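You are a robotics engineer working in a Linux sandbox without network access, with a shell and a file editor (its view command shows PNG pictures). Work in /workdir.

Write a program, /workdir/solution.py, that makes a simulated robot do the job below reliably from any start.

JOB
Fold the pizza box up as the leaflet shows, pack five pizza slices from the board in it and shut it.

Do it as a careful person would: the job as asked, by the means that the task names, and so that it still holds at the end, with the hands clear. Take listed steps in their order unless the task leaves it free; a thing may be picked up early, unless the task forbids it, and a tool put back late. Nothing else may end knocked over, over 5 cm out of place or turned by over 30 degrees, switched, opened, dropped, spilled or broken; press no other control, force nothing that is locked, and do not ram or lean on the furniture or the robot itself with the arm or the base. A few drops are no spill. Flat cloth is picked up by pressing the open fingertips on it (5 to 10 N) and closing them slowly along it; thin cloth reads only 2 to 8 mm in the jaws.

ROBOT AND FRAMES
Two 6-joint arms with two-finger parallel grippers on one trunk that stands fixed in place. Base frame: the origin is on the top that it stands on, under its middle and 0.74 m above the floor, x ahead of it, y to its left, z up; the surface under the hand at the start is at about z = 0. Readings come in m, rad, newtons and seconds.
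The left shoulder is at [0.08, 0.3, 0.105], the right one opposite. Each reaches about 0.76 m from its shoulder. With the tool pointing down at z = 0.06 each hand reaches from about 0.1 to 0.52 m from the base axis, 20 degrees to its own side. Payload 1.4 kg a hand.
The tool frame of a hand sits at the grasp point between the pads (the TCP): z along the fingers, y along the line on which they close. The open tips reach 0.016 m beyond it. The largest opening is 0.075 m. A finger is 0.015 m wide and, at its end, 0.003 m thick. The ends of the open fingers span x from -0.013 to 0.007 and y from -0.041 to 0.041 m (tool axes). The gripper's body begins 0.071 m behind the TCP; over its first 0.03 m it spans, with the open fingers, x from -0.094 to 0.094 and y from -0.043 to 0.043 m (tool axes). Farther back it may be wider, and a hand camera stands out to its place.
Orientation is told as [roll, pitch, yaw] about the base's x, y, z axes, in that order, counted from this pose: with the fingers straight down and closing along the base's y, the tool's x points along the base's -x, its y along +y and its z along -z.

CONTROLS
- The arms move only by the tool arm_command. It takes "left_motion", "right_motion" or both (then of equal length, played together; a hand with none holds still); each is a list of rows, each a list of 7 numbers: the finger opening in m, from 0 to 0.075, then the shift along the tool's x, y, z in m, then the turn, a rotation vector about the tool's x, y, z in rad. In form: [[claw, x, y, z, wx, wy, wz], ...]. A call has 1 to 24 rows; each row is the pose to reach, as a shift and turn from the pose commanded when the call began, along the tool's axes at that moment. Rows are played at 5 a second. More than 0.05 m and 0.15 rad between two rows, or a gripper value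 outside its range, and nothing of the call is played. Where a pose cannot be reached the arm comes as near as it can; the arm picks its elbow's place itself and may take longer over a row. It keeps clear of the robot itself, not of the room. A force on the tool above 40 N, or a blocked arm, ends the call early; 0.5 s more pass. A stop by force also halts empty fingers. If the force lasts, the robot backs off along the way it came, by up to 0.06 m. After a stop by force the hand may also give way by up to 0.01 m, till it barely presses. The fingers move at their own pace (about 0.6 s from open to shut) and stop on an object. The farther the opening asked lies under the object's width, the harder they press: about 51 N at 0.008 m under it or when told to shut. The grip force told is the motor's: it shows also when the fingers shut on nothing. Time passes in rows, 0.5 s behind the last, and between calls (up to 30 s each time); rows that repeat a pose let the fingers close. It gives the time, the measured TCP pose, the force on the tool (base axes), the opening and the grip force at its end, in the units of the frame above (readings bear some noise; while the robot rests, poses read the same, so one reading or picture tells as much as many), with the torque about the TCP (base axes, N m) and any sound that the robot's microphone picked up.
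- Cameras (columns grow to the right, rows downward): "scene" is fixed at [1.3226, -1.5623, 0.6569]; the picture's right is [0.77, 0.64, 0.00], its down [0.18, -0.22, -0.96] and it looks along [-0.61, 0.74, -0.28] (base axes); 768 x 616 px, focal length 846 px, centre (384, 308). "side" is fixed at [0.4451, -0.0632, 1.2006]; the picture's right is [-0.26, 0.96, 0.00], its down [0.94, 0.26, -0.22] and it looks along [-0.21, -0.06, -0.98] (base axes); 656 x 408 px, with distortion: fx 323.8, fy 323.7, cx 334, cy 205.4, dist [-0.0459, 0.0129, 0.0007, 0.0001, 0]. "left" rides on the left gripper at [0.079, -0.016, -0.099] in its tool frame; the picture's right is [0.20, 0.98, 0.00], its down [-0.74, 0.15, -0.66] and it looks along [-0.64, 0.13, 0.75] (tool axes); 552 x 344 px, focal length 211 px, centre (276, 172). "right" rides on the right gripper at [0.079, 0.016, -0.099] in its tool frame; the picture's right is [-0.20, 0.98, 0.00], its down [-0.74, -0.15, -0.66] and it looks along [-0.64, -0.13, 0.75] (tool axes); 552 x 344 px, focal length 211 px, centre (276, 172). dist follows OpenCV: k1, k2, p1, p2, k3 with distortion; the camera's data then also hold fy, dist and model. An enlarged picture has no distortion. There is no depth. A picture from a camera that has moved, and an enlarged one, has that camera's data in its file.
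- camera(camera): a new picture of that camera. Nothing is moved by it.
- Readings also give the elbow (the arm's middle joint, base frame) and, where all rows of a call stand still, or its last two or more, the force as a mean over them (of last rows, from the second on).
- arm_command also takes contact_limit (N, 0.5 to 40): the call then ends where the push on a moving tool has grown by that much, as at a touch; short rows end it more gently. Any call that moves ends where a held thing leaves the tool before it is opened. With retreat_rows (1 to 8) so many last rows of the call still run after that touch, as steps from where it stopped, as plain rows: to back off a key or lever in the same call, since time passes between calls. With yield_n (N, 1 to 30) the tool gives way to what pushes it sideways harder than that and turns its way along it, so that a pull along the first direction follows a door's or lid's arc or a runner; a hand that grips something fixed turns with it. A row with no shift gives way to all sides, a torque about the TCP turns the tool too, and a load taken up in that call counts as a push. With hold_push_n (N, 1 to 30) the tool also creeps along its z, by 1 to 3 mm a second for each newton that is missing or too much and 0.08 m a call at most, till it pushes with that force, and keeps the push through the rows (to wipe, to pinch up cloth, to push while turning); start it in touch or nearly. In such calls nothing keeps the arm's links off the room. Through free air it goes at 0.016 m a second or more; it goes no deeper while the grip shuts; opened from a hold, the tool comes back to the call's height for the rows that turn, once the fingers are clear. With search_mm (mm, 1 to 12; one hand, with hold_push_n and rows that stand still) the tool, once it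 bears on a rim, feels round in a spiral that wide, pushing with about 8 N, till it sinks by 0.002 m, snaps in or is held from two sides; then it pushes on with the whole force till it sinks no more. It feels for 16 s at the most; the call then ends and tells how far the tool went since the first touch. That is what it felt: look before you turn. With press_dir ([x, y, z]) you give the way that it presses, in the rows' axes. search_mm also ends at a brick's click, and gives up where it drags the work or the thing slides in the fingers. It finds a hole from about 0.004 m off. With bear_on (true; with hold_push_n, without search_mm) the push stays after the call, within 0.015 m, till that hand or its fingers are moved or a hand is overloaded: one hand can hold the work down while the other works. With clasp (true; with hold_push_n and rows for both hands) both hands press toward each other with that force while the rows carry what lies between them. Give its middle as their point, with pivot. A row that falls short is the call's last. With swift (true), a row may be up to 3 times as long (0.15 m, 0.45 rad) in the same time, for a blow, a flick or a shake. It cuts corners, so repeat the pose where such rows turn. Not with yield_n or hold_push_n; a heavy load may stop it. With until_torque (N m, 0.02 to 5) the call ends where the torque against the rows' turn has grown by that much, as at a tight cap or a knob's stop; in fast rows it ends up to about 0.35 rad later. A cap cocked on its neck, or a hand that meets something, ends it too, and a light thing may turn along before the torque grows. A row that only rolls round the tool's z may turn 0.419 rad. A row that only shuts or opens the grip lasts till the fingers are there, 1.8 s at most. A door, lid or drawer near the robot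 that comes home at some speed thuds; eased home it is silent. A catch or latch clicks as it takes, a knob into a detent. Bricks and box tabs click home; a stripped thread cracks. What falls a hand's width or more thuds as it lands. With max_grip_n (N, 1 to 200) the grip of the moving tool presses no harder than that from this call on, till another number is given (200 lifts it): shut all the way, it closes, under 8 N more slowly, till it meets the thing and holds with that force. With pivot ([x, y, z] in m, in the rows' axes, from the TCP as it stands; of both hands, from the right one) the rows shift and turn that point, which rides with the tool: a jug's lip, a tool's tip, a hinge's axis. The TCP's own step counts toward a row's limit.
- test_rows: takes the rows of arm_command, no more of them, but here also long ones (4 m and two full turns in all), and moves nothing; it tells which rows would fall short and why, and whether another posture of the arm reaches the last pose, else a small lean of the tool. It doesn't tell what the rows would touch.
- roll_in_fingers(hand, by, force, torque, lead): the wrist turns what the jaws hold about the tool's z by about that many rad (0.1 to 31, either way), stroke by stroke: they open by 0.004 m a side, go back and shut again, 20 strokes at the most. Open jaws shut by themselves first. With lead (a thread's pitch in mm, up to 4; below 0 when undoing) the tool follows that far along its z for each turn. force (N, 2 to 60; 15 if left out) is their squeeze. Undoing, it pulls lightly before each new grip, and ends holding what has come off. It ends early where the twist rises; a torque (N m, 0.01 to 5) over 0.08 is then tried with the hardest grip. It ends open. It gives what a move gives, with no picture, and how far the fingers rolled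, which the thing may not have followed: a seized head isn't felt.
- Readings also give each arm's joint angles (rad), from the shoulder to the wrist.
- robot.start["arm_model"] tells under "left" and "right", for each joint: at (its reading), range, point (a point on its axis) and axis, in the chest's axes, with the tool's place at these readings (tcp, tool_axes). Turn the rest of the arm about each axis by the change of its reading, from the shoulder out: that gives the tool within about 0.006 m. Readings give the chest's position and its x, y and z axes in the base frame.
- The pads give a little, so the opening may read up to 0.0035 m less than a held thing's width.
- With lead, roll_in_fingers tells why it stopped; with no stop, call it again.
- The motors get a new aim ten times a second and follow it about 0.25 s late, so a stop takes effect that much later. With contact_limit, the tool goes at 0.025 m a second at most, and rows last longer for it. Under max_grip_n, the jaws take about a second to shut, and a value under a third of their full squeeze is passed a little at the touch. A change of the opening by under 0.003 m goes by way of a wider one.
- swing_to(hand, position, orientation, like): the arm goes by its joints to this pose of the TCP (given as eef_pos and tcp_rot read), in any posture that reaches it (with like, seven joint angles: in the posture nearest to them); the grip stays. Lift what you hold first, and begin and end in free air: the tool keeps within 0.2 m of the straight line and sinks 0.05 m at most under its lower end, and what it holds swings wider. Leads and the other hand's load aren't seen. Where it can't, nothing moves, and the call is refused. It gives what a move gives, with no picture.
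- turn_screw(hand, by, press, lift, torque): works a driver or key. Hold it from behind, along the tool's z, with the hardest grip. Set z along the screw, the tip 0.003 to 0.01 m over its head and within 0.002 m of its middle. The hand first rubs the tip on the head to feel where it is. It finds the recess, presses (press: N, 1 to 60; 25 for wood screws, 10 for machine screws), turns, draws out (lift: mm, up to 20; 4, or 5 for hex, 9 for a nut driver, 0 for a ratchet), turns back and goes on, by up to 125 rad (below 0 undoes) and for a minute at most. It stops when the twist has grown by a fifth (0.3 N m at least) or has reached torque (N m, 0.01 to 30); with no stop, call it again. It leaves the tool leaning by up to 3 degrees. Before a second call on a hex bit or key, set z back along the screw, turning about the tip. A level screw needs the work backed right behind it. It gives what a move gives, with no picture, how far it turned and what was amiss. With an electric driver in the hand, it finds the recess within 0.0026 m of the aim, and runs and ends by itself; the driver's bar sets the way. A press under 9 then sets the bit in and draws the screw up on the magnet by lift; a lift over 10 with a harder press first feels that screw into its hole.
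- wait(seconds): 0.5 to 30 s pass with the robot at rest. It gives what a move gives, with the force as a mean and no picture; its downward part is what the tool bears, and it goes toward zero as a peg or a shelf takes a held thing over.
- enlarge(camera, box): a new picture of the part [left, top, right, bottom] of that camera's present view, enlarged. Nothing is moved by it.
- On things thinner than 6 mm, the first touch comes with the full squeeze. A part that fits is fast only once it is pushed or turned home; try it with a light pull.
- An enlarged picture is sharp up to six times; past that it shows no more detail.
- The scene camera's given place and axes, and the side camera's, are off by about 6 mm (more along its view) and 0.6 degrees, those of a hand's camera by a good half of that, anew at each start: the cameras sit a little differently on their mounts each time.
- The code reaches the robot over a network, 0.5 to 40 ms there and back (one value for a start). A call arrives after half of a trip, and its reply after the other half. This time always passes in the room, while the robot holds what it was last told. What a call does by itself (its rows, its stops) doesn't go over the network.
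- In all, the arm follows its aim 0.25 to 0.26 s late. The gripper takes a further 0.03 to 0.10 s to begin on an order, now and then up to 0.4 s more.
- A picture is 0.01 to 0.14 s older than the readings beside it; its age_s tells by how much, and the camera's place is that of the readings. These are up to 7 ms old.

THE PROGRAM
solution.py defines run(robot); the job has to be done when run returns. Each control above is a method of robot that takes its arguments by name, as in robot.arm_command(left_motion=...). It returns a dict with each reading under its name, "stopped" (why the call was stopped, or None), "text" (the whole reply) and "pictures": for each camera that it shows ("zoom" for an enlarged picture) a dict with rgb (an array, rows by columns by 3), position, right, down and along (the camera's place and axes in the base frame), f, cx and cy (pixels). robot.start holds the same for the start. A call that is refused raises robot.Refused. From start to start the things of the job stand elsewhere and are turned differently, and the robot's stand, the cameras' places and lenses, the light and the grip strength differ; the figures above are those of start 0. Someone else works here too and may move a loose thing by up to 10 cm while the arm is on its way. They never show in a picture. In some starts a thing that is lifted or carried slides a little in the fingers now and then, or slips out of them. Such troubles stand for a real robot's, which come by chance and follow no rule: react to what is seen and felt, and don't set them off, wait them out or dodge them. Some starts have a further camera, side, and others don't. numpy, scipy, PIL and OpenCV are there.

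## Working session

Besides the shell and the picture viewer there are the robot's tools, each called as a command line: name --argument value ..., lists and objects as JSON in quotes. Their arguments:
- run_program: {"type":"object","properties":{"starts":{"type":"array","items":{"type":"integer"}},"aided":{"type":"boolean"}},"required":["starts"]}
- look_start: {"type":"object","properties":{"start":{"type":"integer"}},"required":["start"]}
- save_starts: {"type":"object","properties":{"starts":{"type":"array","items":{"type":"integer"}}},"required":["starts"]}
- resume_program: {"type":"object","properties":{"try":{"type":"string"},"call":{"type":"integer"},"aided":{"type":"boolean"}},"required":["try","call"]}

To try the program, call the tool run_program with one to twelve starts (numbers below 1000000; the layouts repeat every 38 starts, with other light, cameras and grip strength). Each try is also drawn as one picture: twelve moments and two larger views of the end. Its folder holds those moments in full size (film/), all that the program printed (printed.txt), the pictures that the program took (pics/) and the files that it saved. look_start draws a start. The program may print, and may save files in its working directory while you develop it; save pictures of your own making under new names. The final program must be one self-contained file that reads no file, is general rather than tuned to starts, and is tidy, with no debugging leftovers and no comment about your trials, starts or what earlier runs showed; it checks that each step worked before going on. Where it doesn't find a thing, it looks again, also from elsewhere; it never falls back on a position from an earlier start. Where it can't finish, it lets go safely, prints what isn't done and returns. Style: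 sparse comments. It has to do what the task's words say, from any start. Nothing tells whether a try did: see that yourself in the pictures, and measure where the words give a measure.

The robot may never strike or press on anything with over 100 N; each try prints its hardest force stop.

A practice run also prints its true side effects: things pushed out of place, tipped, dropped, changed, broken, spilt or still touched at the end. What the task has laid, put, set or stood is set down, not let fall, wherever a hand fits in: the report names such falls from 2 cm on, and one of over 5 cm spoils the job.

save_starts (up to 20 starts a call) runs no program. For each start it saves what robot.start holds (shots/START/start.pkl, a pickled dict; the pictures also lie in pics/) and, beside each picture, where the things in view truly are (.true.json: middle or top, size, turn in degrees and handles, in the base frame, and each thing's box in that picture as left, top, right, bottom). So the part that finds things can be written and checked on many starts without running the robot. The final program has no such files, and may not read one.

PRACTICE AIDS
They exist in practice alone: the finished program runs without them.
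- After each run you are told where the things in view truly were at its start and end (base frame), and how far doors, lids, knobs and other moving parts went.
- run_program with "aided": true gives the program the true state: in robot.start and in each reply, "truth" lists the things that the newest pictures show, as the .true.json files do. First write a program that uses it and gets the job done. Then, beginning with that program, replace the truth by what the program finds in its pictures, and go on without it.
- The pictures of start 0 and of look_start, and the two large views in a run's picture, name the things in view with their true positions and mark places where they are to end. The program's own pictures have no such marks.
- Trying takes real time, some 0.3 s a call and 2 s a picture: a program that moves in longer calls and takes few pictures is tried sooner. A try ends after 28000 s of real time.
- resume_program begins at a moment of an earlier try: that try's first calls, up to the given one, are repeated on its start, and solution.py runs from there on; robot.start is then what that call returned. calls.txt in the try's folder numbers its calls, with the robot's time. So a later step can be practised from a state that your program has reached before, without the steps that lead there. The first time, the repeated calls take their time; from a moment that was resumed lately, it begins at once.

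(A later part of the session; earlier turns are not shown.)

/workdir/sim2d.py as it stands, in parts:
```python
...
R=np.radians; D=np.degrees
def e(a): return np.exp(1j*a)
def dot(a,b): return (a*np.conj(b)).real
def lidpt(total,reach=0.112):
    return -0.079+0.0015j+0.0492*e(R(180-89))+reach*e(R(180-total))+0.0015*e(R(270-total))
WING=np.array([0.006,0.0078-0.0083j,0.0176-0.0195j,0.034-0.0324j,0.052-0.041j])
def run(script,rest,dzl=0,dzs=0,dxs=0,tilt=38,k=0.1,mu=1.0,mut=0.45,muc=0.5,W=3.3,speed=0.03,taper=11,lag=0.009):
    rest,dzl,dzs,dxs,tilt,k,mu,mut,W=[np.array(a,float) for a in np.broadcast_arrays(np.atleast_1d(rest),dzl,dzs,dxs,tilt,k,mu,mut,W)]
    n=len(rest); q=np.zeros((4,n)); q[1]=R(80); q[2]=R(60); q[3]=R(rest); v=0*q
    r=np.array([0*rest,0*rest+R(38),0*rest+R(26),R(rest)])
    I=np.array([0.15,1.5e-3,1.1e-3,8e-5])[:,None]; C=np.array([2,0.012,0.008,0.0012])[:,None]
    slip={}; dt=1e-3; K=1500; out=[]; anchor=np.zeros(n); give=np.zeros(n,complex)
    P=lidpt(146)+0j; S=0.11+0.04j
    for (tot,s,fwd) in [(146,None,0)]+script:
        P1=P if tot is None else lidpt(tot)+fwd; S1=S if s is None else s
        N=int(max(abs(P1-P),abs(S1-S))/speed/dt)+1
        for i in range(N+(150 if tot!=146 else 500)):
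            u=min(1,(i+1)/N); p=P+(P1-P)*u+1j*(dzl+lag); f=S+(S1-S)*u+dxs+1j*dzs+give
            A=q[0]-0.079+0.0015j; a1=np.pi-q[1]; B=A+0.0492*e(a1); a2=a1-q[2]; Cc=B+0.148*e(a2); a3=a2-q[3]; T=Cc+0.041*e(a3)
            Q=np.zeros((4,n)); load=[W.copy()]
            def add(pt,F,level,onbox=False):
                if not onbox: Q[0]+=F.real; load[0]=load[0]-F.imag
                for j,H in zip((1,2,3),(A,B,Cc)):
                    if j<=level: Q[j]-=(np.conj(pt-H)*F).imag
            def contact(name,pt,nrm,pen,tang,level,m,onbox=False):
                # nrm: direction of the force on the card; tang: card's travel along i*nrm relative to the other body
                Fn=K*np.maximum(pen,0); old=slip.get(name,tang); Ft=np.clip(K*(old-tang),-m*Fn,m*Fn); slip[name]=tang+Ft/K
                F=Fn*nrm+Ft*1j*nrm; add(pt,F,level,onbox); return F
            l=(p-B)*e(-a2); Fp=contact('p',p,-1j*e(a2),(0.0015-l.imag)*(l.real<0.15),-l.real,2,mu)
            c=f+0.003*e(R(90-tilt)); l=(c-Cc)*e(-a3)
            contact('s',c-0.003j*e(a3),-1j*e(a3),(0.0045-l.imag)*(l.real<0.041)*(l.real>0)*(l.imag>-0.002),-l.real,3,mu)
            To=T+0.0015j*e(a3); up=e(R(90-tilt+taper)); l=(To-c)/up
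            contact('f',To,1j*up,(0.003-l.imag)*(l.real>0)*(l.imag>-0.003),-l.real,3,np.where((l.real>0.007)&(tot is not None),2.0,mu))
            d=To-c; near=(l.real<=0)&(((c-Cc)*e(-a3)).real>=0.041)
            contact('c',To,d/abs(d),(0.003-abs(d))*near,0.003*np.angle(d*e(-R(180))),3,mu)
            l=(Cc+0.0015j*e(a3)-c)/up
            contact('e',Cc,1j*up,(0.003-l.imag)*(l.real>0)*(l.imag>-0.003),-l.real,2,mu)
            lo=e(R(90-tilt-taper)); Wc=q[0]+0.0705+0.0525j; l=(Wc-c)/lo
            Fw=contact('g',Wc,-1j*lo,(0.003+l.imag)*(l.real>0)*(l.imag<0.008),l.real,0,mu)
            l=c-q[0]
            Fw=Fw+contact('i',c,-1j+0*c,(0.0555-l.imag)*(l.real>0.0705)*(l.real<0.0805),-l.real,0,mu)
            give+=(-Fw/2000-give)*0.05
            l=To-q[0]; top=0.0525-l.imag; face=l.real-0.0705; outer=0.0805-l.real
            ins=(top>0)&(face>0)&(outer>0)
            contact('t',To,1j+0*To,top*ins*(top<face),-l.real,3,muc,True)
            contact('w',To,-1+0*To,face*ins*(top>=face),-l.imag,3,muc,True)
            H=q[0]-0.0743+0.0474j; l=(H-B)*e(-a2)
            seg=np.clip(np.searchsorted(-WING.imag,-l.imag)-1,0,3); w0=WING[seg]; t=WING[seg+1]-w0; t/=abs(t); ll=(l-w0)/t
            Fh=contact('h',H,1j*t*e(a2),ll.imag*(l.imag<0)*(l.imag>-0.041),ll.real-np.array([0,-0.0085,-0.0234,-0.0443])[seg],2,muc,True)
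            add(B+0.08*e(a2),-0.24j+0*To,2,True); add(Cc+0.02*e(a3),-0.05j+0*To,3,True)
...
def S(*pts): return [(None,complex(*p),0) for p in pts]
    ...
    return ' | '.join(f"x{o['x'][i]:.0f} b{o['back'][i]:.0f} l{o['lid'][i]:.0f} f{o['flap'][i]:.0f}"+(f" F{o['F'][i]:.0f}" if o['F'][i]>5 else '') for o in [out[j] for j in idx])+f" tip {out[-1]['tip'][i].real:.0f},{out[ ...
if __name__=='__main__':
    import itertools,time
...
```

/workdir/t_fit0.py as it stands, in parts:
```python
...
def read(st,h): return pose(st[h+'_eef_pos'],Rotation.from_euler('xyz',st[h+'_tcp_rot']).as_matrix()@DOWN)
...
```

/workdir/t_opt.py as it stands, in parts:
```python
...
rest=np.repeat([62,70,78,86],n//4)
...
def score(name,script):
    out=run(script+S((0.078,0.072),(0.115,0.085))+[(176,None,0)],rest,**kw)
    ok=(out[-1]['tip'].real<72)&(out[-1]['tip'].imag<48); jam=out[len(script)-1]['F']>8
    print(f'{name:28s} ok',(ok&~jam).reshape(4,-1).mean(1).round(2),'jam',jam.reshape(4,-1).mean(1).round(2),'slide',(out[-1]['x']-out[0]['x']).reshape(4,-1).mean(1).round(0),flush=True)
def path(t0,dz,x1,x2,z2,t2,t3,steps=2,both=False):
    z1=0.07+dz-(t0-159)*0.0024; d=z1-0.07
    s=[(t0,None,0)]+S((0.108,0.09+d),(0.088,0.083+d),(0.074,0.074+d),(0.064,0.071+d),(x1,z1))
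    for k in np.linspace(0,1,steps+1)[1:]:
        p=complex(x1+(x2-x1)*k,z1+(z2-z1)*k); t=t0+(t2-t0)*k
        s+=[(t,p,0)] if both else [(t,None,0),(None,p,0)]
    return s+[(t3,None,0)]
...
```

```bash
cd /workdir && cat > t_opt2.py <<'E'
from sim2d import *
import t_opt, sys
from t_opt import path, score
t_opt.rest[:]=np.repeat([68,72,76,82],100)
C={}
for a in [(162,.004,.056,.062,.052,168,171,2),(162,.004,.056,.063,.048,168,172,2),(163,.004,.054,.062,.05,168,172,2),(164,.004,.054,.062,.05,168,172,2),
          (162,.004,.052,.061,.049,168,172,2),(162,.001,.056,.062,.05,168,172,2),(162,.004,.056,.062,.05,169,172,3),(163,.002,.052,.06,.049,167,172,2),
          (164,.006,.056,.062,.05,169,172,2),(162,.004,.05,.058,.05,168,172,2)]: C[str(a)]=path(*a)
for k,v in list(C.items())[int(sys.argv[1])::2]: score(k,v)
E
(python3 t_opt2.py 0 > o0.txt &  python3 t_opt2.py 1 > o1.txt &) ; for r in 39 45 42 48 46 54; do echo == $r; awk '/^# \(.shut/{f++} f==1' runs/048_start$r/log.txt | sed -n '6,16p' | cut -c1-125; done
```

```text
== 39
  r tip=61,-63,102 w=75 e=0,2,1 F=0,0,2 g=0 box=259,-127,2 -256 t0 lid=68
  r tip=61,-64,101 w=75 e=0,1,1 F=0,0,2 g=0 box=261,-131,2 -255 t0 flap=94 lid=75
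  r tip=63,-63,95 w=75 e=0,1,1 F=1,-1,3 g=0 box=262,-132,2 -255 t0 flap=92 lid=78
  r tip=63,-63,94 w=75 e=0,2,1 F=1,-1,3 g=0 box=263,-134,2 -255 t0 lid=80
  r tip=65,-62,86 w=75 e=-0,2,0 F=2,-2,4 g=0 lid=83
  r tip=65,-62,85 w=75 e=-0,2,0 F=1,-0,2 g=0 
  r tip=66,-59,59 w=74 e=-1,3,0 F=-2,-2,19 g=0 flap=86 lid=94
  r tip=69,-70,72 w=74 e=1,0,-0 F=0,1,-2 g=0 
  r tip=60,-71,102 w=74 e=0,-0,-0 F=-0,0,-1 g=0 
   sees_shut True [301, 926] lid 93 true [20, 94, 86] err 2,-0,0
  r tip=46,-79,134 w=74 e=1,-1,-1 F=-0,0,-0 g=0 
== 45
  r tip=61,86,103 w=75 e=0,1,1 F=1,-1,1 g=0 box=391,-55,2 -252 t0 lid=68
  r tip=61,85,102 w=75 e=-0,1,1 F=-0,-1,0 g=0 box=392,-62,2 -254 t0 flap=86 lid=75
  r tip=63,86,95 w=75 e=-0,1,1 F=1,0,3 g=0 box=393,-63,2 -254 t0 flap=79 lid=78
  r tip=62,86,94 w=75 e=-1,1,0 F=0,-2,4 g=0 box=394,-67,2 -255 t0 
  r tip=62,86,91 w=75 e=-1,1,0 F=-2,-6,21 g=0 box=394,-67,1 -255 t0 flap=77
  r tip=61,82,100 w=75 e=-0,1,0 F=-2,-1,-2 g=0 box=394,-68,2 -255 t0 flap=74 lid=80
  r tip=61,83,100 w=75 e=-0,1,0 F=-2,-2,-1 g=0 lid=77
  r tip=61,83,101 w=75 e=-0,1,0 F=-1,-0,-0 g=0 box=394,-69,2 -255 t0 
  r tip=63,85,93 w=75 e=-0,1,0 F=-0,-1,1 g=0 lid=79
  r tip=63,85,93 w=75 e=-1,1,0 F=-1,-0,0 g=0 box=395,-71,2 -255 t0 flap=67 lid=82
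  r tip=65,88,84 w=75 e=-1,2,1 F=-0,-1,2 g=0 flap=63
== 42
  r tip=63,-42,106 w=75 e=1,1,1 F=-1,-0,2 g=0 box=305,-167,2 -265 t0 lid=66
  r tip=61,-44,104 w=75 e=0,1,0 F=-0,-1,0 g=0 box=307,-175,2 -264 t0 flap=87 lid=74
  r tip=63,-43,97 w=75 e=0,1,0 F=-0,-1,3 g=0 flap=80 lid=77
  r tip=63,-43,96 w=75 e=0,1,0 F=0,-0,1 g=0 box=309,-180,2 -264 t0 lid=79
  r tip=64,-43,93 w=75 e=-0,1,0 F=-2,-3,15 g=0 
  r tip=62,-47,102 w=75 e=0,1,-0 F=-1,1,-1 g=0 
  r tip=62,-46,103 w=75 e=0,1,-0 F=-1,-0,-1 g=0 flap=71 lid=75
  r tip=61,-47,103 w=75 e=0,1,-0 F=-0,-1,-1 g=0 box=310,-182,2 -263 t0 flap=80
  r tip=63,-45,97 w=75 e=0,1,0 F=1,0,3 g=0 flap=72 lid=78
  r tip=63,-45,97 w=75 e=0,1,0 F=1,-0,1 g=0 box=311,-185,2 -263 t0 lid=81
  r tip=64,-42,88 w=75 e=-0,1,0 F=1,-0,3 g=0 flap=68
== 48
  l tip=61,-51,106 w=75 e=-1,1,-1 F=-0,1,3 g=0 lid=65
  l tip=60,-50,104 w=75 e=-0,0,-0 F=-0,1,1 g=0 box=238,-85,2 -99 t0 flap=87 lid=73
  l tip=61,-50,97 w=75 e=0,0,-0 F=2,2,3 g=0 box=238,-84,2 -98 t0 flap=79 lid=76
  l tip=62,-49,97 w=75 e=-0,-0,-0 F=1,1,1 g=0 box=238,-80,2 -98 t0 lid=79
  l tip=62,-50,91 w=75 e=0,-0,-0 F=3,-0,12 g=0 
  l tip=63,-49,89 w=75 e=0,-0,-0 F=-1,0,2 g=0 flap=70
  l tip=67,-49,64 w=74 e=-0,-0,-0 F=1,1,20 g=0 flap=9 lid=88
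  l tip=68,-49,75 w=75 e=-0,0,-0 F=-0,3,-0 g=0 flap=30 lid=84
  l tip=61,-49,103 w=75 e=-0,0,0 F=1,-2,-1 g=0 lid=74
   sees_shut False [8, 0] lid 69 true [16, 74, 30] err -5,5,-2
  l tip=61,-56,103 w=75 e=-0,0,0 F=-1,0,-0 g=0 
== 46
  r tip=60,61,101 w=75 e=0,1,1 F=-0,-1,3 g=0 lid=68
  r tip=60,61,101 w=75 e=0,1,0 F=-1,-1,1 g=0 box=334,-230,2 73 t0 flap=72 lid=76
  r tip=63,61,93 w=75 e=0,1,0 F=0,-1,3 g=0 box=334,-231,2 73 t0 flap=66 lid=77
  r tip=63,61,92 w=75 e=0,2,0 F=0,-1,1 g=0 flap=62 lid=84
  r tip=62,66,83 w=75 e=-0,3,1 F=1,-1,2 g=0 
  r tip=62,66,83 w=75 e=-0,3,1 F=-1,-1,2 g=0 flap=59
  r tip=62,67,59 w=74 e=-0,3,-0 F=-5,-2,25 g=0 flap=-35 inner=90 lid=91 rim=89
  r tip=68,56,72 w=75 e=0,1,-0 F=-1,-0,-1 g=0 box=338,-230,2 72 t0 flap=-6 lid=89
  r tip=61,53,104 w=75 e=0,-0,-1 F=0,-0,-2 g=0 flap=-1 lid=75
   sees_shut False [138, 0] lid 76 true [20, 75, -1] err -1,-1,-0
  r tip=59,60,104 w=75 e=1,0,-0 F=-0,0,1 g=0 flap=1
== 54
  r tip=62,-9,104 w=75 e=-0,1,1 F=-2,-1,1 g=0 lid=68
  r tip=61,-10,103 w=75 e=-1,1,1 F=0,-1,0 g=0 box=245,81,2 -219 t0 flap=72 lid=75
  r tip=65,-8,95 w=75 e=-1,1,1 F=-1,-0,1 g=0 flap=65
  r tip=65,-8,95 w=75 e=-1,1,1 F=-0,-1,0 g=0 lid=83
  r tip=65,-4,85 w=75 e=-2,2,1 F=0,-1,1 g=0 
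  r tip=65,-4,85 w=75 e=-2,2,1 F=-1,-1,2 g=0 
  r tip=67,-3,61 w=74 e=-2,2,-0 F=-1,-4,24 g=0 flap=7 inner=95 lid=88 rim=84
  r tip=68,-11,73 w=75 e=-0,1,-0 F=-1,-3,1 g=0 box=245,82,2 -219 t0 flap=26
  r tip=61,-17,103 w=75 e=1,-0,-0 F=-2,-1,-1 g=0 lid=76
   sees_shut False [0, 0] lid 67 true [17, 76, 26] err -0,2,-3
  r tip=61,-15,103 w=75 e=0,0,-0 F=-1,-0,0 g=0 
```

```bash
cd /workdir && cat src/rig.py | sed -n 1,160p
```

```text
STIFFNESS = vec(200, 220, 220, 13.2, 11, 10)
OPEN = 0.075


class Snag(Exception):
    """A move that did not go as planned."""


class Overload(Snag):
    """A move that was stopped by force."""


def other(hand):
    return HANDS[1 - HANDS.index(hand)]


def tip_pose(point, R, side=0.0):
    """The tool pose that puts the fingertips' middle (or the spot `side` along the tool's y) at the point."""
    return pose(point - R @ vec(0, side, TIP), R)


class Step:
    """One aim of a hand: true tool pose, opening asked, a force to exert at a point, and the opening expected."""

    def __init__(self, T, jaw, force=(0, 0, 0), at=None, span=None):
        self.T, self.jaw, self.span = T, jaw, jaw if span is None else span
        self.at = apply(T, (0, 0, TIP)) if at is None else at
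        self.wrench = np.r_[force, np.cross(self.at - T[:3, 3], force)]

    def placed(self, frame, vigour=1.0):
        return Step(frame @ self.T, self.jaw, vigour * frame[:3, :3] @ self.wrench[:3], apply(frame, self.at), self.span)


class Rig:
    """Moves the hands in true coordinates, allowing for the arms' errors and softness."""

    def __init__(self, robot):
        self.robot, self.now = robot, robot.start
        self.lenses = {name: View(name, picture, None) for name, picture in robot.start['pictures'].items()}
        self.fixed = [name for name in self.lenses if name not in HANDS]
        self.world = World(robot.start)
        self.command, self.aim, self.synced = {}, {}, {}
        self.carrying, self.clicks = None, 0
        for hand in HANDS:
            self.rebase(hand, min(OPEN, self.now[hand + '_width']))

    def call(self, name, **args):
        reply = getattr(self.robot, name)(**args)
        if 'left_eef_pos' in reply:
            self.clicks += sum(line.count('click') for line in reply['text'].splitlines() if line.startswith('heard'))
            self.now = reply
        return reply

    def tool(self, hand):
        return self.world.tool(hand, self.now)

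    def width(self, hand):
        return self.now[hand + '_width']

    def posture(self, hand, T=None):
        return self.world.chain[hand].joints([self.aim[hand].T if T is None else T])[0][0]

    def balls(self, hand):
        return arm_balls(self.world.chain[hand], self.posture(hand), self.width(hand))

    def rebase(self, hand, jaw):
        self.command[hand], self.aim[hand], self.synced[hand] = read_pose(self.now, hand), Step(self.tool(hand), jaw), False

    def motor_poses(self, hand, steps):
        chain = self.world.chain[hand]
        out = []
        for step, q in zip(steps, self.world.motor_joints(hand, [s.T for s in steps])):
            if step.wrench.any():
                q = q + chain.jacobian(q).T @ step.wrench / STIFFNESS
            out.append(chain.forward(np.clip(q, chain.range[:, 0] + 0.03, chain.range[:, 1] - 0.03)))
        return out

    def between(self, hand, steps, pace, twist):
        """Fills in rows between the steps, so that none is longer than pace (m) and twist (rad)."""
        out, a = [], self.aim[hand]
        for b in steps:
            jaw = a.jaw if abs(b.jaw - a.jaw) < 0.0032 and b.jaw > 0 else b.jaw
            d, angle = gap(a.T, b.T)
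            n = max(1, math.ceil(max(d / pace, angle / twist, np.abs(b.wrench - a.wrench)[:3].max() / 5) - 0.01))
            for s in np.arange(1, n + 1) / n:
                out.append(Step(blend(a.T, b.T, s), jaw))
                out[-1].wrench = a.wrench + s * (b.wrench - a.wrench)
            a = out[-1]
        return out

    def move(self, hand, *steps, pace=0.03, twist=0.145, rest=0, **options):
        rows = self.between(hand, steps, pace, twist)
        rows += rows[-1:] * rest
        todo = list(zip(self.motor_poses(hand, rows), rows))
        while todo:
            part, last = [], self.command[hand]
            while todo and len(part) < 24:
                T, row = todo[0]
                d, angle = gap(last, T)
                n = math.ceil(max(d / 0.049, angle / 0.149))
                last = blend(last, T, 1 / n) if n > 1 else todo.pop(0)[0]
                part.append((last, row))
            shifts = [inv(self.command[hand]) @ T for T, _ in part]
            motion = [[float(np.clip(row.jaw, 0, OPEN)), *D[:3, 3].tolist(), *rotvec(D[:3, :3]).tolist()]
                      for D, (_, row) in zip(shifts, part)]
            reply = self.call('arm_command', **{hand + '_motion': motion}, **options)
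            self.command[hand], self.aim[hand] = part[-1]
            slip = re.search(r'row (\d+).*held thing left', reply['stopped'] or '')
            if slip and self.carrying != hand:
                todo = part[int(slip[1]):] + todo
                self.command = {h: read_pose(self.now, h) for h in HANDS}
            elif reply['stopped'] or any('out of reach' in key for key in reply):
                for h in HANDS if reply['stopped'] else [hand]:
                    self.rebase(h, self.aim[h].jaw)
                raise (Overload if 'force' in (reply['stopped'] or '') else Snag)(reply['stopped'] or 'out of reach')

    def swing(self, hand, T):
        M = self.motor_poses(hand, [Step(T, 0)])[0]
        like = np.insert(self.posture(hand, M), 2, 0).tolist()
        orientation = Rotation.from_matrix(M[:3, :3] @ DOWN).as_euler('xyz').tolist()
        try:
            reply = self.call('swing_to', hand=hand, position=M[:3, 3].tolist(), orientation=orientation, like=like)
        except self.robot.Refused:
            return
        if reply['stopped']:
            self.rebase(hand, self.aim[hand].jaw)
            raise Snag(reply['stopped'])
        self.command[hand], self.aim[hand], self.synced[hand] = M, Step(T, self.aim[hand].jaw), True

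    def feel(self, hand, step, spot, height, stay=0):
        """Touches down with this spot of the tool on something of known height. Gives the error that remains."""
        self.move(hand, Step(shifted(step.T, 0.006 * Z), step.jaw), rest=1)
        free = self.now[hand + '_force'][2]
        for dz in np.arange(0, -0.022, -0.003):
            self.move(hand, Step(shifted(step.T, dz * Z), step.jaw, -7 * Z), pace=0.004, rest=1)
            push = self.now[hand + '_force'][2] - free
            if push > 3.5:
                break
        else:
            raise Snag('nothing under the finger')
        height -= 0.00015 * push
        self.world.felt(hand, self.now, spot, height, 0.0007)
        here = self.tool(hand)
        self.aim[hand] = Step(here, step.jaw, -7 * Z)
        for force in (11, 15, 19, 22, 25):
            if self.now[hand + '_force'][2] - free < stay:
                self.move(hand, Step(here, step.jaw, -force * Z), rest=1)
        return apply(here, spot)[2] - height

    def view(self, camera, around=None, half=0.3):
        if around is None:
            return View(camera, self.call('camera', camera=camera)['pictures'][camera], self.now)
        whole = self.lenses[camera]
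        centre, depth = whole.project(self.world.eye(whole), np.asarray(around, float))
        size = np.minimum(whole.size, whole.size / whole.size[0] * 2 * half * whole.f / depth)
        corner = np.clip(centre - size / 2, 0, whole.size - size)
        box = [int(a) for a in (*corner, *(corner + size))]
        return View(camera, self.call('enlarge', camera=camera, box=box)['pictures']['zoom'], self.now)
```

```bash
cd /workdir && cat o0.txt o1.txt; python3 - <<'E'
s=open('sim2d.py').read()
s=s.replace("def lidpt(total,reach=0.112)","def lidpt(total,reach=0.066)").replace("taper=11,lag=0.009):","taper=11,lag=0.0,dxl=0,ff=3.5):")
s=s.replace("p=P+(P1-P)*u+1j*(dzl+lag);","p=P+(P1-P)*u+1j*(dzl+lag)+gl;")
s=s.replace("give=np.zeros(n,complex)","give=np.zeros(n,complex); gl=np.zeros(n,complex)")
s=s.replace("            c=f+0.003*e(R(90-tilt));","            rt=-0.0815+dxl+0.04j+gl.real; l=(rt-A)*e(-a1); Fr=contact('r',rt,-1j*e(a1),0.0015-l.imag,-l.real,1,0.0); gl+=((-(Fr+Fp).real/1000-1j*((Fr+Fp).imag+ff)/2000)-gl)*0.03\n            c=f+0.003*e(R(90-tilt));")
s=s.replace("            contact('s',c-0.003j","            Fs=contact('s',c-0.003j").replace("give+=(-Fw/2000-give)*0.05","give+=(-(Fw+Fs)/1500-give)*0.04")
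open('sim2r.py','w').write(s)
E
cat > t_opt3.py <<'E'
from sim2r import *
import sys
rng=np.random.default_rng(1); n=400
fits=np.array([(0.18,0.15,4),(0.4,0.3,4),(0.27,0.15,4),(0.18,0.6,4),(0.18,0.3,4),(0.12,0.15,2.5),(0.27,0.3,4)])[rng.integers(0,7,n)]
rest=np.repeat([62,68,74,80],n//4)
kw=dict(k=fits[:,0],mu=fits[:,1],W=fits[:,2],dzl=rng.normal(0,0.0025,n),dxl=rng.normal(0,0.0025,n),dzs=0.002+rng.normal(0,0.003,n),dxs=0.003+rng.normal(0,0.0025,n),tilt=rng.choice([38,38,50],n))
def score(name,script):
    out=run(script+S((0.078,0.072),(0.115,0.085))+[(177,None,0)],rest,**kw)
    ok=(out[-1]['tip'].real<72)&(out[-1]['tip'].imag<48); F=out[len(script)-1]['F']
    print(f'{name:48s} ok',ok.reshape(4,-1).mean(1).round(2),'F ok',np.percentile(F[ok],[50,90,98]).round(),'F bad',np.percentile(F[~ok],[10,50,90]).round() if (~ok).any() else '','dzl bad',np.percentile(kw['dzl'][~ok]*1e3,[10,50,90]).round() if (~ok).any() else '',flush=True)
def path(t0,dz,x1,x2,z2,t2,t3,steps=2,both=False):
    z1=0.07+dz-(t0-159)*0.0024; d=z1-0.07
    s=[(t0,None,0)]+S((0.108,0.09+d),(0.088,0.083+d),(0.074,0.074+d),(max(x1,0.064),0.071+d),(x1,z1))
    for k in np.linspace(0,1,steps+1)[1:]:
        p=complex(x1+(x2-x1)*k,z1+(z2-z1)*k); t=t0+(t2-t0)*k
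        s+=[(t,p,0)] if both else [(t,None,0),(None,p,0)]
    return s+[(t3,None,0)]
if __name__=='__main__':
    for a in eval(sys.argv[2])[int(sys.argv[1])::2]: score(str(a),path(*a))
E
L="[(159,.004,.056,.062,.052,167,170,2),(157,.008,.058,.06,.062,165,169,2),(157,.008,.054,.056,.062,165,169,2),(155,.008,.056,.058,.062,165,169,2)]"; time (python3 t_opt3.py 0 "$L" > o0.txt &  python3 t_opt3.py 1 "$L" > o1.txt; wait); cat o0.txt o1.txt
```

```text
(162, 0.004, 0.056, 0.062, 0.052, 168, 171, 2) ok [0.28 0.7  0.92 0.97] jam [0.26 0.07 0.01 0.  ] slide [-12. -10.  -8.  -5.]
(163, 0.004, 0.054, 0.062, 0.05, 168, 172, 2) ok [0.2  0.64 0.94 1.  ] jam [0.45 0.21 0.02 0.  ] slide [-14. -11.  -9.  -6.]
(162, 0.004, 0.052, 0.061, 0.049, 168, 172, 2) ok [0.11 0.54 0.92 1.  ] jam [0.49 0.29 0.03 0.  ] slide [-16. -13. -11.  -8.]
(162, 0.004, 0.056, 0.062, 0.05, 169, 172, 3) ok [0.44 0.83 0.94 1.  ] jam [0.28 0.1  0.01 0.  ] slide [-12. -10.  -7.  -5.]
(164, 0.006, 0.056, 0.062, 0.05, 169, 172, 2) ok [0.4  0.76 0.95 1.  ] jam [0.26 0.14 0.01 0.  ] slide [-13. -10.  -9.  -6.]
(162, 0.004, 0.056, 0.063, 0.048, 168, 172, 2) ok [0.43 0.78 0.93 1.  ] jam [0.27 0.11 0.02 0.  ] slide [-12. -10.  -8.  -5.]
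(164, 0.004, 0.054, 0.062, 0.05, 168, 172, 2) ok [0.18 0.62 0.91 1.  ] jam [0.41 0.25 0.03 0.  ] slide [-14. -12.  -9.  -6.]
(162, 0.001, 0.056, 0.062, 0.05, 168, 172, 2) ok [0.45 0.78 0.95 1.  ] jam [0.2  0.08 0.01 0.  ] slide [-11.  -9.  -7.  -4.]
(163, 0.002, 0.052, 0.06, 0.049, 167, 172, 2) ok [0.25 0.7  0.94 0.98] jam [0.37 0.18 0.02 0.02] slide [-15. -13. -10.  -7.]
(162, 0.004, 0.05, 0.058, 0.05, 168, 172, 2) ok [0.23 0.6  0.98 1.  ] jam [0.47 0.24 0.   0.  ] slide [-18. -15. -13. -10.]
(159, 0.004, 0.056, 0.062, 0.052, 167, 170, 2)   ok [0.34 0.51 0.67 0.89] F ok [4. 6. 8.] F bad [ 0.  7. 13.] dzl bad [-3.  0.  4.]
(157, 0.008, 0.054, 0.056, 0.062, 165, 169, 2)   ok [0.25 0.37 0.59 0.81] F ok [6. 8. 9.] F bad [ 1.  7. 14.] dzl bad [-3.  0.  4.]
(157, 0.008, 0.058, 0.06, 0.062, 165, 169, 2)    ok [0.2  0.27 0.57 0.79] F ok [5. 7. 8.] F bad [ 1.  6. 13.] dzl bad [-3.  0.  4.]
(155, 0.008, 0.056, 0.058, 0.062, 165, 169, 2)   ok [0.19 0.34 0.58 0.81] F ok [5. 7. 9.] F bad [ 0.  6. 14.] dzl bad [-3.  0.  4.]
real	0m13.727s
user	0m27.088s
sys	0m0.062s
```

```bash
cd /workdir && cat > t_o4.py <<'E'
from t_opt3 import *
sc=path(159,.004,.056,.062,.052,167,170,2)+S((0.078,0.072),(0.115,0.085))+[(177,None,0)]
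out=run(sc,[68,68,68],k=[0.18,0.27,0.4],mu=0.3,W=4,dzs=0.002,dxs=0.003)
for s,o in zip(sc,out):
    print(s[:2],' | '.join(f"x{o['x'][i]:.0f} b{o['back'][i]:.0f} l{o['lid'][i]:.0f} f{o['flap'][i]:.0f} F{o['F'][i]:.0f} tip {o['tip'][i].real:.0f},{o['tip'][i].imag:.0f}" for i in range(3)))
E
python3 t_o4.py
```

```text
(159, None) x8 b85 l72 f68 F2 tip 83,80 | x9 b84 l72 f68 F3 tip 82,84 | x10 b84 l70 f68 F4 tip 80,89
(None, (0.108+0.094j)) x8 b85 l72 f68 F2 tip 83,80 | x9 b84 l72 f68 F3 tip 82,84 | x10 b83 l70 f68 F4 tip 80,89
(None, (0.088+0.08700000000000001j)) x8 b85 l72 f68 F2 tip 83,80 | x9 b84 l72 f68 F3 tip 82,84 | x10 b83 l70 f68 F4 tip 80,89
(None, (0.074+0.078j)) x8 b84 l73 f81 F1 tip 75,73 | x9 b83 l73 f82 F2 tip 74,76 | x9 b82 l73 f82 F3 tip 72,79
(None, (0.064+0.075j)) x8 b83 l74 f96 F2 tip 65,70 | x8 b82 l73 f94 F3 tip 65,73 | x9 b81 l73 f93 F4 tip 64,77
(None, (0.056+0.07400000000000001j)) x7 b83 l74 f107 F3 tip 57,69 | x8 b82 l74 f104 F4 tip 58,72 | x9 b81 l73 f101 F5 tip 58,76
(np.float64(163.0), None) x8 b83 l75 f107 F5 tip 57,66 | x8 b82 l74 f104 F6 tip 58,70 | x9 b81 l74 f101 F8 tip 59,74
(None, (0.059+0.063j)) x7 b83 l79 f105 F2 tip 59,57 | x8 b82 l78 f102 F3 tip 60,60 | x9 b81 l77 f100 F4 tip 61,64
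(np.float64(167.0), None) x7 b83 l79 f105 F5 tip 59,55 | x8 b82 l78 f103 F6 tip 60,59 | x9 b81 l78 f100 F8 tip 61,63
(None, (0.062+0.052j)) x7 b83 l83 f101 F2 tip 62,45 | x8 b83 l82 f100 F3 tip 63,49 | x9 b82 l81 f98 F4 tip 63,53
(170, None) x7 b83 l83 f102 F4 tip 62,44 | x8 b83 l82 f100 F5 tip 63,48 | x9 b82 l82 f98 F7 tip 64,52
(None, (0.078+0.072j)) x8 b84 l83 f89 F3 tip 72,43 | x9 b84 l82 f88 F4 tip 72,47 | x10 b85 l81 f68 F5 tip 85,55
(None, (0.115+0.085j)) x8 b84 l83 f89 F3 tip 72,43 | x9 b84 l82 f88 F4 tip 72,47 | x10 b85 l81 f68 F5 tip 85,56
(177, None) x8 b85 l89 f87 F3 tip 72,24 | x9 b84 l88 f87 F6 tip 72,32 | x9 b86 l87 f68 F5 tip 86,34
```

```bash
cd /workdir && L="[(162,.012,.056,.06,.056,171,175,2),(162,.012,.06,.062,.06,171,175,2),(162,.016,.06,.062,.064,171,175,2),(162,.02,.06,.062,.068,171,175,2),(160,.016,.058,.062,.064,171,176,2),(164,.02,.058,.062,.062,172,176,2),(162,.016,.062,.064,.06,172,176,3),(162,.016,.06,.064,.054,172,176,3)]"; time (python3 t_opt3.py 0 "$L" > o0.txt &  python3 t_opt3.py 1 "$L" > o1.txt; wait); cat o0.txt o1.txt
```

```text
(162, 0.012, 0.056, 0.06, 0.056, 171, 175, 2)    ok [0.34 0.48 0.78 0.98] F ok [ 6.  8. 11.] F bad [ 1.  7. 11.] dzl bad [-3. -1.  3.]
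(162, 0.016, 0.06, 0.062, 0.064, 171, 175, 2)    ok [0.14 0.13 0.56 0.91] F ok [ 7.  9. 12.] F bad [ 1.  6. 10.] dzl bad [-3. -0.  3.]
(160, 0.016, 0.058, 0.062, 0.064, 171, 176, 2)   ok [0.15 0.13 0.54 0.91] F ok [ 7. 10. 13.] F bad [ 1.  5. 11.] dzl bad [-3. -0.  3.]
(162, 0.016, 0.062, 0.064, 0.06, 172, 176, 3)    ok [0.14 0.14 0.57 0.92] F ok [ 6.  9. 12.] F bad [ 1.  5. 11.] dzl bad [-3. -0.  3.]
(162, 0.012, 0.06, 0.062, 0.06, 171, 175, 2)     ok [0.25 0.29 0.73 0.97] F ok [ 6.  9. 12.] F bad [ 1.  7. 11.] dzl bad [-3. -0.  3.]
(162, 0.02, 0.06, 0.062, 0.068, 171, 175, 2)     ok [0.09 0.05 0.43 0.66] F ok [ 7.  9. 13.] F bad [ 1.  6. 10.] dzl bad [-3. -0.  3.]
(164, 0.02, 0.058, 0.062, 0.062, 172, 176, 2)    ok [0.16 0.13 0.57 0.87] F ok [ 6.  9. 12.] F bad [ 1.  5. 11.] dzl bad [-3. -0.  2.]
(162, 0.016, 0.06, 0.064, 0.054, 172, 176, 3)    ok [0.2  0.22 0.66 0.99] F ok [ 5.  8. 11.] F bad [ 0.  3. 10.] dzl bad [-3. -0.  3.]
real	0m26.931s
user	0m53.194s
sys	0m0.024s
```

```bash
cd /workdir && cat > t_o4.py <<'E'
from t_opt3 import *
sc=path(162,.012,.06,.062,.06,171,175,2)+S((0.078,0.072),(0.115,0.085))+[(177,None,0)]
out=run(sc,rest,**kw)
ok=(out[-1]['tip'].real<72)&(out[-1]['tip'].imag<48)
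bad=np.nonzero(~ok&(rest==68))[0][:4]
print({k:v[bad].round(4) for k,v in kw.items()})
for s,o in zip(sc,out):
    print(str(s[:2])[:22].ljust(22),' | '.join(f"x{o['x'][i]:.0f} b{o['back'][i]:.0f} l{o['lid'][i]:.0f} f{o['flap'][i]:.0f} F{o['F'][i]:.0f} tip {o['tip'][i].real:.1f},{o['tip'][i].imag:.0f}" for i in bad))
E
python3 t_o4.py
```

```text
{'k': array([0.18, 0.12, 0.12, 0.27]), 'mu': array([0.15, 0.15, 0.15, 0.3 ]), 'W': array([4. , 2.5, 2.5, 4. ]), 'dzl': array([-0.002 ,  0.0045, -0.0008, -0.0015]), 'dxl': array([-0.0018, -0.0042, -0.0014, -0.0014]), 'dzs': array([0.0017, 0.0042, 0.0003, 0.0009]), 'dxs': array([0.001 , 0.0008, 0.0043, 0.004 ]), 'tilt': array([38, 38, 50, 50])}
(162, None)            x7 b88 l73 f68 F2 tip 87.4,67 | x5 b86 l72 f68 F1 tip 84.4,77 | x9 b86 l75 f68 F1 tip 85.7,68 | x8 b85 l75 f68 F3 tip 84.4,71
(None, (0.108+0.0948j) x7 b88 l73 f68 F2 tip 87.4,67 | x5 b86 l72 f68 F1 tip 84.4,77 | x9 b87 l75 f68 F1 tip 85.9,68 | x8 b85 l75 f68 F3 tip 84.3,71
(None, (0.088+0.0878j) x7 b88 l73 f68 F2 tip 87.4,67 | x5 b86 l72 f68 F1 tip 84.4,77 | x9 b87 l75 f68 F1 tip 85.9,68 | x8 b85 l75 f68 F3 tip 84.3,71
(None, (0.074+0.0788j) x7 b85 l78 f72 F1 tip 82.7,61 | x4 b85 l74 f75 F0 tip 79.7,71 | x8 b85 l77 f74 F1 tip 81.7,63 | x8 b84 l76 f74 F2 tip 81.0,67
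(None, (0.064+0.075799 x4 b84 l80 f82 F1 tip 75.9,55 | x4 b83 l75 f92 F1 tip 68.6,66 | x6 b84 l78 f87 F1 tip 72.6,57 | x8 b83 l77 f87 F3 tip 71.7,62
(None, (0.06+0.0748j)) x0 b84 l81 f82 F1 tip 75.9,53 | x2 b83 l76 f95 F1 tip 66.1,64 | x1 b84 l80 f85 F1 tip 74.6,54 | x7 b83 l78 f92 F3 tip 67.8,61
(np.float64(166.5), No x0 b83 l82 f80 F5 tip 77.2,51 | x-2 b84 l81 f78 F0 tip 78.9,53 | x1 b84 l81 f82 F4 tip 76.2,52 | x7 b83 l81 f87 F5 tip 71.9,54
(None, (0.061+0.0674j) x0 b83 l82 f80 F5 tip 77.0,50 | x-3 b84 l81 f78 F0 tip 79.0,52 | x1 b84 l81 f83 F4 tip 75.9,51 | x6 b83 l83 f88 F3 tip 70.9,47
(np.float64(171.0), No x0 b83 l83 f79 F9 tip 77.4,50 | x-2 b84 l82 f77 F4 tip 79.5,51 | x1 b84 l82 f82 F8 tip 76.3,50 | x6 b83 l84 f88 F6 tip 71.2,44
(None, (0.062+0.06j))  x0 b83 l83 f80 F8 tip 76.8,49 | x-3 b84 l82 f77 F4 tip 79.0,50 | x1 b84 l82 f83 F8 tip 75.8,49 | x6 b83 l87 f88 F4 tip 71.1,37
(175, None)            x0 b83 l84 f79 F12 tip 77.1,48 | x-3 b83 l83 f76 F7 tip 79.5,50 | x1 b84 l82 f82 F11 tip 76.1,49 | x6 b83 l88 f87 F6 tip 71.3,33
(None, (0.078+0.072j)) x1 b89 l88 f68 F2 tip 86.6,23 | x-2 b88 l84 f68 F1 tip 87.4,36 | x1 b88 l88 f68 F1 tip 86.2,24 | x7 b84 l87 f87 F6 tip 72.2,33
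(None, (0.115+0.085j)) x1 b89 l88 f68 F2 tip 86.6,23 | x-2 b88 l84 f68 F1 tip 87.4,36 | x1 b88 l88 f68 F1 tip 86.1,24 | x7 b84 l87 f87 F6 tip 72.2,33
(177, None)            x1 b89 l89 f68 F2 tip 85.8,18 | x-2 b88 l86 f68 F1 tip 87.0,31 | x1 b88 l90 f68 F1 tip 85.3,18 | x7 b85 l89 f86 F5 tip 72.1,26
```

```bash
cd /workdir && python3 - <<'E'
for f in ('sim2d.py','sim2r.py'):
    s=open(f).read()
    s=s.replace("N=int(max(abs(P1-P),abs(S1-S))/speed/dt)+1","N=int(max(np.mean(abs(P1-P)),np.mean(abs(S1-S)))/speed/dt)+1; first=not out")
    s=s.replace("(150 if tot!=146 else 500)","(500 if first else 150)")
    s=s.replace("rt=-0.0815+dxl+0.04j+gl.real;","rt=-0.0815+dxl+0.04j+gl.real-0.03*(1 if len(out)<2 else 1-u if len(out)==2 else 0);")
    open(f,'w').write(s)
E
cat > t_cem.py <<'E'
import sys,numpy as np
rear=sys.argv[1]=='r'
exec('from sim2%s import *'%('r' if rear else 'd'))
rng=np.random.default_rng(1); n=2400
names='t0 z1 x1 slope x2 z2 t2 t3 lead'.split()
mean=np.array([160,.067,.058,.4,.062,.052,169,173,0.5]); cov=np.diag(np.array([3,.005,.004,.25,.003,.005,2.5,2,0.3])**2)
lo,hi=map(float,sys.argv[2:4])
for it in range(6):
    fits=np.array([(0.18,0.15,4,0.004),(0.4,0.3,4,0.009),(0.27,0.15,4,0.009),(0.18,0.15,4,0.009),(0.18,0.3,4,0.004),(0.12,0.15,2.5,0.009),(0.27,0.3,4,0.007)])[rng.integers(0,7,n)]
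    rest=rng.uniform(lo,hi,n)
    kw=dict(k=fits[:,0],mu=fits[:,1],W=fits[:,2],dzl=(0 if rear else fits[:,3]-0.009)+rng.normal(0,0.0025,n),dzs=0.004+rng.normal(0,0.003,n),dxs=0.004+rng.normal(0,0.0025,n),tilt=rng.choice([38,38,50],n))
    if rear: kw['dxl']=rng.normal(0,0.0025,n)
    X=rng.multivariate_normal(mean,cov,n); X[:600]=mean
    t0,z1,x1,slope,x2,z2,t2,t3,lead=X.T
    s=[(t0,None,0)]+[(None,x+1j*(z1+slope*(x-x1)**2/0.04),0) for x in (0.108,0.088,0.074,0.066)]+[(None,x1+1j*z1,0)]
    for k in (1/3,2/3,1):
        s+=[(t0+(t2-t0)*np.clip(k+(lead-0.5)/3,0,1),None,0),(None,x1+(x2-x1)*k+1j*(z1+(z2-z1)*k),0)]
    s+=[(t3,None,0)]
    out=run(s+S((0.078,0.072),(0.115,0.085))+[(177,None,0)],rest,**kw)
    ok=(out[-1]['tip'].real<73.5)&(out[-1]['tip'].imag<45); F=out[len(s)-1]['F']; ok&=F<(13 if rear else 9)
    print(it,dict(zip(names,mean.round(4).tolist())),'mean ok',[round(ok[:600][(rest[:600]>=a)&(rest[:600]<a+4)].mean(),2) for a in np.arange(lo,hi,4)],'pop',ok[600:].mean().round(2),flush=True)
    Y=X[600:]; good=ok[600:]
    Zs=(Y-mean)/np.sqrt(np.diag(cov)); g=(Zs*(good-good.mean())[:,None]).mean(0)/max(0.08,good.var())
    mean=mean+1.3*g*np.sqrt(np.diag(cov)); cov*=0.8
E
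time (python3 t_cem.py r 66 82 > o0.txt & python3 t_cem.py d 66 82 > o1.txt; wait); cat o0.txt o1.txt | sed 's/np.float64//g'
```

```text
0 {'t0': 160.0, 'z1': 0.067, 'x1': 0.058, 'slope': 0.4, 'x2': 0.062, 'z2': 0.052, 't2': 169.0, 't3': 173.0, 'lead': 0.5} mean ok [(0.77), (0.88), (0.95), (0.96)] pop 0.79
1 {'t0': 161.2137, 'z1': 0.0676, 'x1': 0.0569, 'slope': 0.4503, 'x2': 0.0614, 'z2': 0.0503, 't2': 169.0262, 't3': 173.0234, 'lead': 0.5279} mean ok [(0.83), (0.96), (0.98), (0.97)] pop 0.85
2 {'t0': 162.2554, 'z1': 0.067, 'x1': 0.0561, 'slope': 0.4706, 'x2': 0.0607, 'z2': 0.0485, 't2': 169.3891, 't3': 173.1081, 'lead': 0.5057} mean ok [(0.91), (0.98), (1.0), (1.0)] pop 0.89
3 {'t0': 162.2435, 'z1': 0.0665, 'x1': 0.056, 'slope': 0.485, 'x2': 0.0601, 'z2': 0.0471, 't2': 169.5384, 't3': 173.2495, 'lead': 0.4683} mean ok [(0.92), (0.98), (0.99), (1.0)] pop 0.92
4 {'t0': 162.6688, 'z1': 0.0669, 'x1': 0.0554, 'slope': 0.5115, 'x2': 0.0595, 'z2': 0.0459, 't2': 169.2923, 't3': 173.5105, 'lead': 0.4689} mean ok [(0.9), (0.98), (1.0), (0.99)] pop 0.94
5 {'t0': 162.8694, 'z1': 0.0669, 'x1': 0.0554, 'slope': 0.5183, 'x2': 0.0591, 'z2': 0.0453, 't2': 169.3135, 't3': 173.4564, 'lead': 0.4294} mean ok [(0.94), (0.99), (0.99), (0.99)] pop 0.96
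0 {'t0': 160.0, 'z1': 0.067, 'x1': 0.058, 'slope': 0.4, 'x2': 0.062, 'z2': 0.052, 't2': 169.0, 't3': 173.0, 'lead': 0.5} mean ok [(0.59), (0.81), (0.91), (0.98)] pop 0.74
1 {'t0': 160.5084, 'z1': 0.0664, 'x1': 0.0597, 'slope': 0.3886, 'x2': 0.0608, 'z2': 0.0503, 't2': 169.0812, 't3': 173.8539, 'lead': 0.4752} mean ok [(0.72), (0.88), (0.99), (0.98)] pop 0.83
2 {'t0': 161.496, 'z1': 0.0664, 'x1': 0.0609, 'slope': 0.4136, 'x2': 0.06, 'z2': 0.0488, 't2': 169.1049, 't3': 174.7135, 'lead': 0.4847} mean ok [(0.9), (0.96), (0.99), (1.0)] pop 0.91
3 {'t0': 162.3028, 'z1': 0.0662, 'x1': 0.0608, 'slope': 0.4194, 'x2': 0.0597, 'z2': 0.048, 't2': 168.914, 't3': 175.5437, 'lead': 0.4472} mean ok [(0.93), (0.99), (1.0), (1.0)] pop 0.94
4 {'t0': 163.0734, 'z1': 0.0666, 'x1': 0.0615, 'slope': 0.4544, 'x2': 0.0594, 'z2': 0.0467, 't2': 168.776, 't3': 175.9176, 'lead': 0.4475} mean ok [(0.93), (0.99), (1.0), (1.0)] pop 0.97
5 {'t0': 163.5795, 'z1': 0.0665, 'x1': 0.0617, 'slope': 0.483, 'x2': 0.0593, 'z2': 0.0464, 't2': 168.6941, 't3': 175.9514, 'lead': 0.4353} mean ok [(0.97), (0.99), (1.0), (1.0)] pop 0.97
real	2m17.238s
user	4m22.059s
sys	0m0.124s
```

```bash
cd /workdir && cat > t_chk.py <<'E'
import sys
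from sim2d import *
rng=np.random.default_rng(1); n=3000
def script(t0,z1,x1,slope,x2,z2,t2,t3,steps=3):
    s=[(t0,None,0)]+[(None,x+1j*(z1+slope*(x-x1)**2/0.04),0) for x in (0.108,0.088,0.074,0.066)]+[(None,x1+1j*z1,0)]
    for k in np.linspace(0,1,steps+1)[1:]:
        s+=[(t0+(t2-t0)*k,None,0),(None,x1+(x2-x1)*k+1j*(z1+(z2-z1)*k),0)]
    return s+[(t3,None,0)]
fits=np.array([(0.18,0.15,4),(0.4,0.3,4),(0.27,0.15,4),(0.18,0.6,4),(0.18,0.3,4),(0.12,0.15,2.5),(0.27,0.5,3)])[rng.integers(0,7,n)]
rest=rng.uniform(62,82,n)
kw=dict(k=fits[:,0],mu=fits[:,1],W=fits[:,2],dzl=rng.uniform(-0.011,0.003,n),dzs=rng.uniform(-0.006,0.010,n),dxs=rng.uniform(-0.006,0.010,n),tilt=rng.choice([38,50],n),muc=0.5)
for a in eval(sys.argv[2])[int(sys.argv[1])::2]:
    s=script(*a)
    out=run(s+S((0.066,0.058),(0.078,0.072),(0.115,0.085))+[(177,None,0)],rest,**kw)
    ok=(out[-1]['tip'].real<73.5)&(out[-1]['tip'].imag<45); F=out[len(s)-1]['F']
    print(a,'ok',ok.mean().round(3),'F ok',np.percentile(F[ok],[50,90,98]).round(),'F bad',np.percentile(F[~ok],[10,25,50,90]).round())
    for name,v in [('rest',rest)]+[(k,kw[k]) for k in ('dzl','dzs','dxs','mu','k','tilt')]:
        o=np.argsort(v); print('   ',name,[(round(v[p].mean(),4),round(ok[p].mean(),2)) for p in np.array_split(o,5 if name!='tilt' else 2)])
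E
L="[(162,.066,.061,.42,.06,.048,169,174),(160,.066,.061,.42,.06,.048,169,174),(160,.069,.061,.42,.06,.048,169,174),(161,.069,.061,.42,.06,.048,169,174,2)]"; time (python3 t_chk.py 0 "$L" > o0.txt &  python3 t_chk.py 1 "$L" > o1.txt; wait); cat o0.txt o1.txt| sed 's/np.float64//g;s/(\([-0-9.]*\))/\1/g'
```

```text
(162, 0.066, 0.061, 0.42, 0.06, 0.048, 169, 174) ok 0.91 F ok [2. 3. 7.] F bad [ 1.  2.  3. 13.]
    rest [(63.8705, 0.68), (67.8263, 0.89), (71.8847, 0.99), (75.867, 1.0), (79.9983, 1.0)]
    dzl [(-0.0095, 0.94), (-0.0066, 0.94), (-0.0037, 0.94), (-0.001, 0.89), (0.0017, 0.85)]
    dzs [(-0.0044, 0.94), (-0.0012, 0.9), (0.002, 0.94), (0.0052, 0.92), (0.0084, 0.85)]
    dxs [(-0.0045, 0.91), (-0.0014, 0.93), (0.0018, 0.91), (0.0051, 0.9), (0.0084, 0.9)]
    mu [(0.15, 0.96), (0.15, 0.94), (0.2835, 0.86), (0.395, 0.84), (0.5708, 0.96)]
    k [(0.137, 0.98), (0.18, 0.97), (0.1981, 0.95), (0.27, 0.87), (0.3647, 0.78)]
    tilt [(38.0, 0.92), (49.488, 0.9)]
(160, 0.069, 0.061, 0.42, 0.06, 0.048, 169, 174) ok 0.865 F ok [2. 3. 7.] F bad [ 1.  2.  2. 11.]
    rest [(63.8705, 0.58), (67.8263, 0.8), (71.8847, 0.95), (75.867, 0.99), (79.9983, 1.0)]
    dzl [(-0.0095, 0.92), (-0.0066, 0.91), (-0.0037, 0.9), (-0.001, 0.81), (0.0017, 0.79)]
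    dzs [(-0.0044, 0.87), (-0.0012, 0.85), (0.002, 0.89), (0.0052, 0.89), (0.0084, 0.83)]
    dxs [(-0.0045, 0.86), (-0.0014, 0.89), (0.0018, 0.88), (0.0051, 0.85), (0.0084, 0.86)]
    mu [(0.15, 0.92), (0.15, 0.91), (0.2835, 0.79), (0.395, 0.79), (0.5708, 0.91)]
    k [(0.137, 0.97), (0.18, 0.96), (0.1981, 0.92), (0.27, 0.79), (0.3647, 0.69)]
    tilt [(38.0, 0.88), (49.488, 0.85)]
(160, 0.066, 0.061, 0.42, 0.06, 0.048, 169, 174) ok 0.843 F ok [2. 3. 8.] F bad [1. 2. 2. 9.]
    rest [(63.8705, 0.55), (67.8263, 0.78), (71.8847, 0.92), (75.867, 0.98), (79.9983, 0.99)]
    dzl [(-0.0095, 0.94), (-0.0066, 0.88), (-0.0037, 0.86), (-0.001, 0.78), (0.0017, 0.75)]
    dzs [(-0.0044, 0.84), (-0.0012, 0.81), (0.002, 0.85), (0.0052, 0.87), (0.0084, 0.84)]
    dxs [(-0.0045, 0.85), (-0.0014, 0.86), (0.0018, 0.84), (0.0051, 0.82), (0.0084, 0.84)]
    mu [(0.15, 0.92), (0.15, 0.9), (0.2835, 0.76), (0.395, 0.75), (0.5708, 0.89)]
    k [(0.137, 0.97), (0.18, 0.95), (0.1981, 0.9), (0.27, 0.76), (0.3647, 0.63)]
    tilt [(38.0, 0.87), (49.488, 0.81)]
(161, 0.069, 0.061, 0.42, 0.06, 0.048, 169, 174, 2) ok 0.863 F ok [2. 3. 9.] F bad [ 1.  2.  2. 12.]
    rest [(63.8705, 0.54), (67.8263, 0.83), (71.8847, 0.96), (75.867, 0.99), (79.9983, 1.0)]
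    dzl [(-0.0095, 0.9), (-0.0066, 0.89), (-0.0037, 0.91), (-0.001, 0.82), (0.0017, 0.8)]
    dzs [(-0.0044, 0.89), (-0.0012, 0.86), (0.002, 0.89), (0.0052, 0.89), (0.0084, 0.78)]
    dxs [(-0.0045, 0.87), (-0.0014, 0.87), (0.0018, 0.87), (0.0051, 0.86), (0.0084, 0.84)]
    mu [(0.15, 0.91), (0.15, 0.9), (0.2835, 0.8), (0.395, 0.78), (0.5708, 0.91)]
    k [(0.137, 0.94), (0.18, 0.95), (0.1981, 0.91), (0.27, 0.81), (0.3647, 0.71)]
    tilt [(38.0, 0.87), (49.488, 0.85)]
real	0m47.484s
user	1m33.301s
sys	0m0.112s
```

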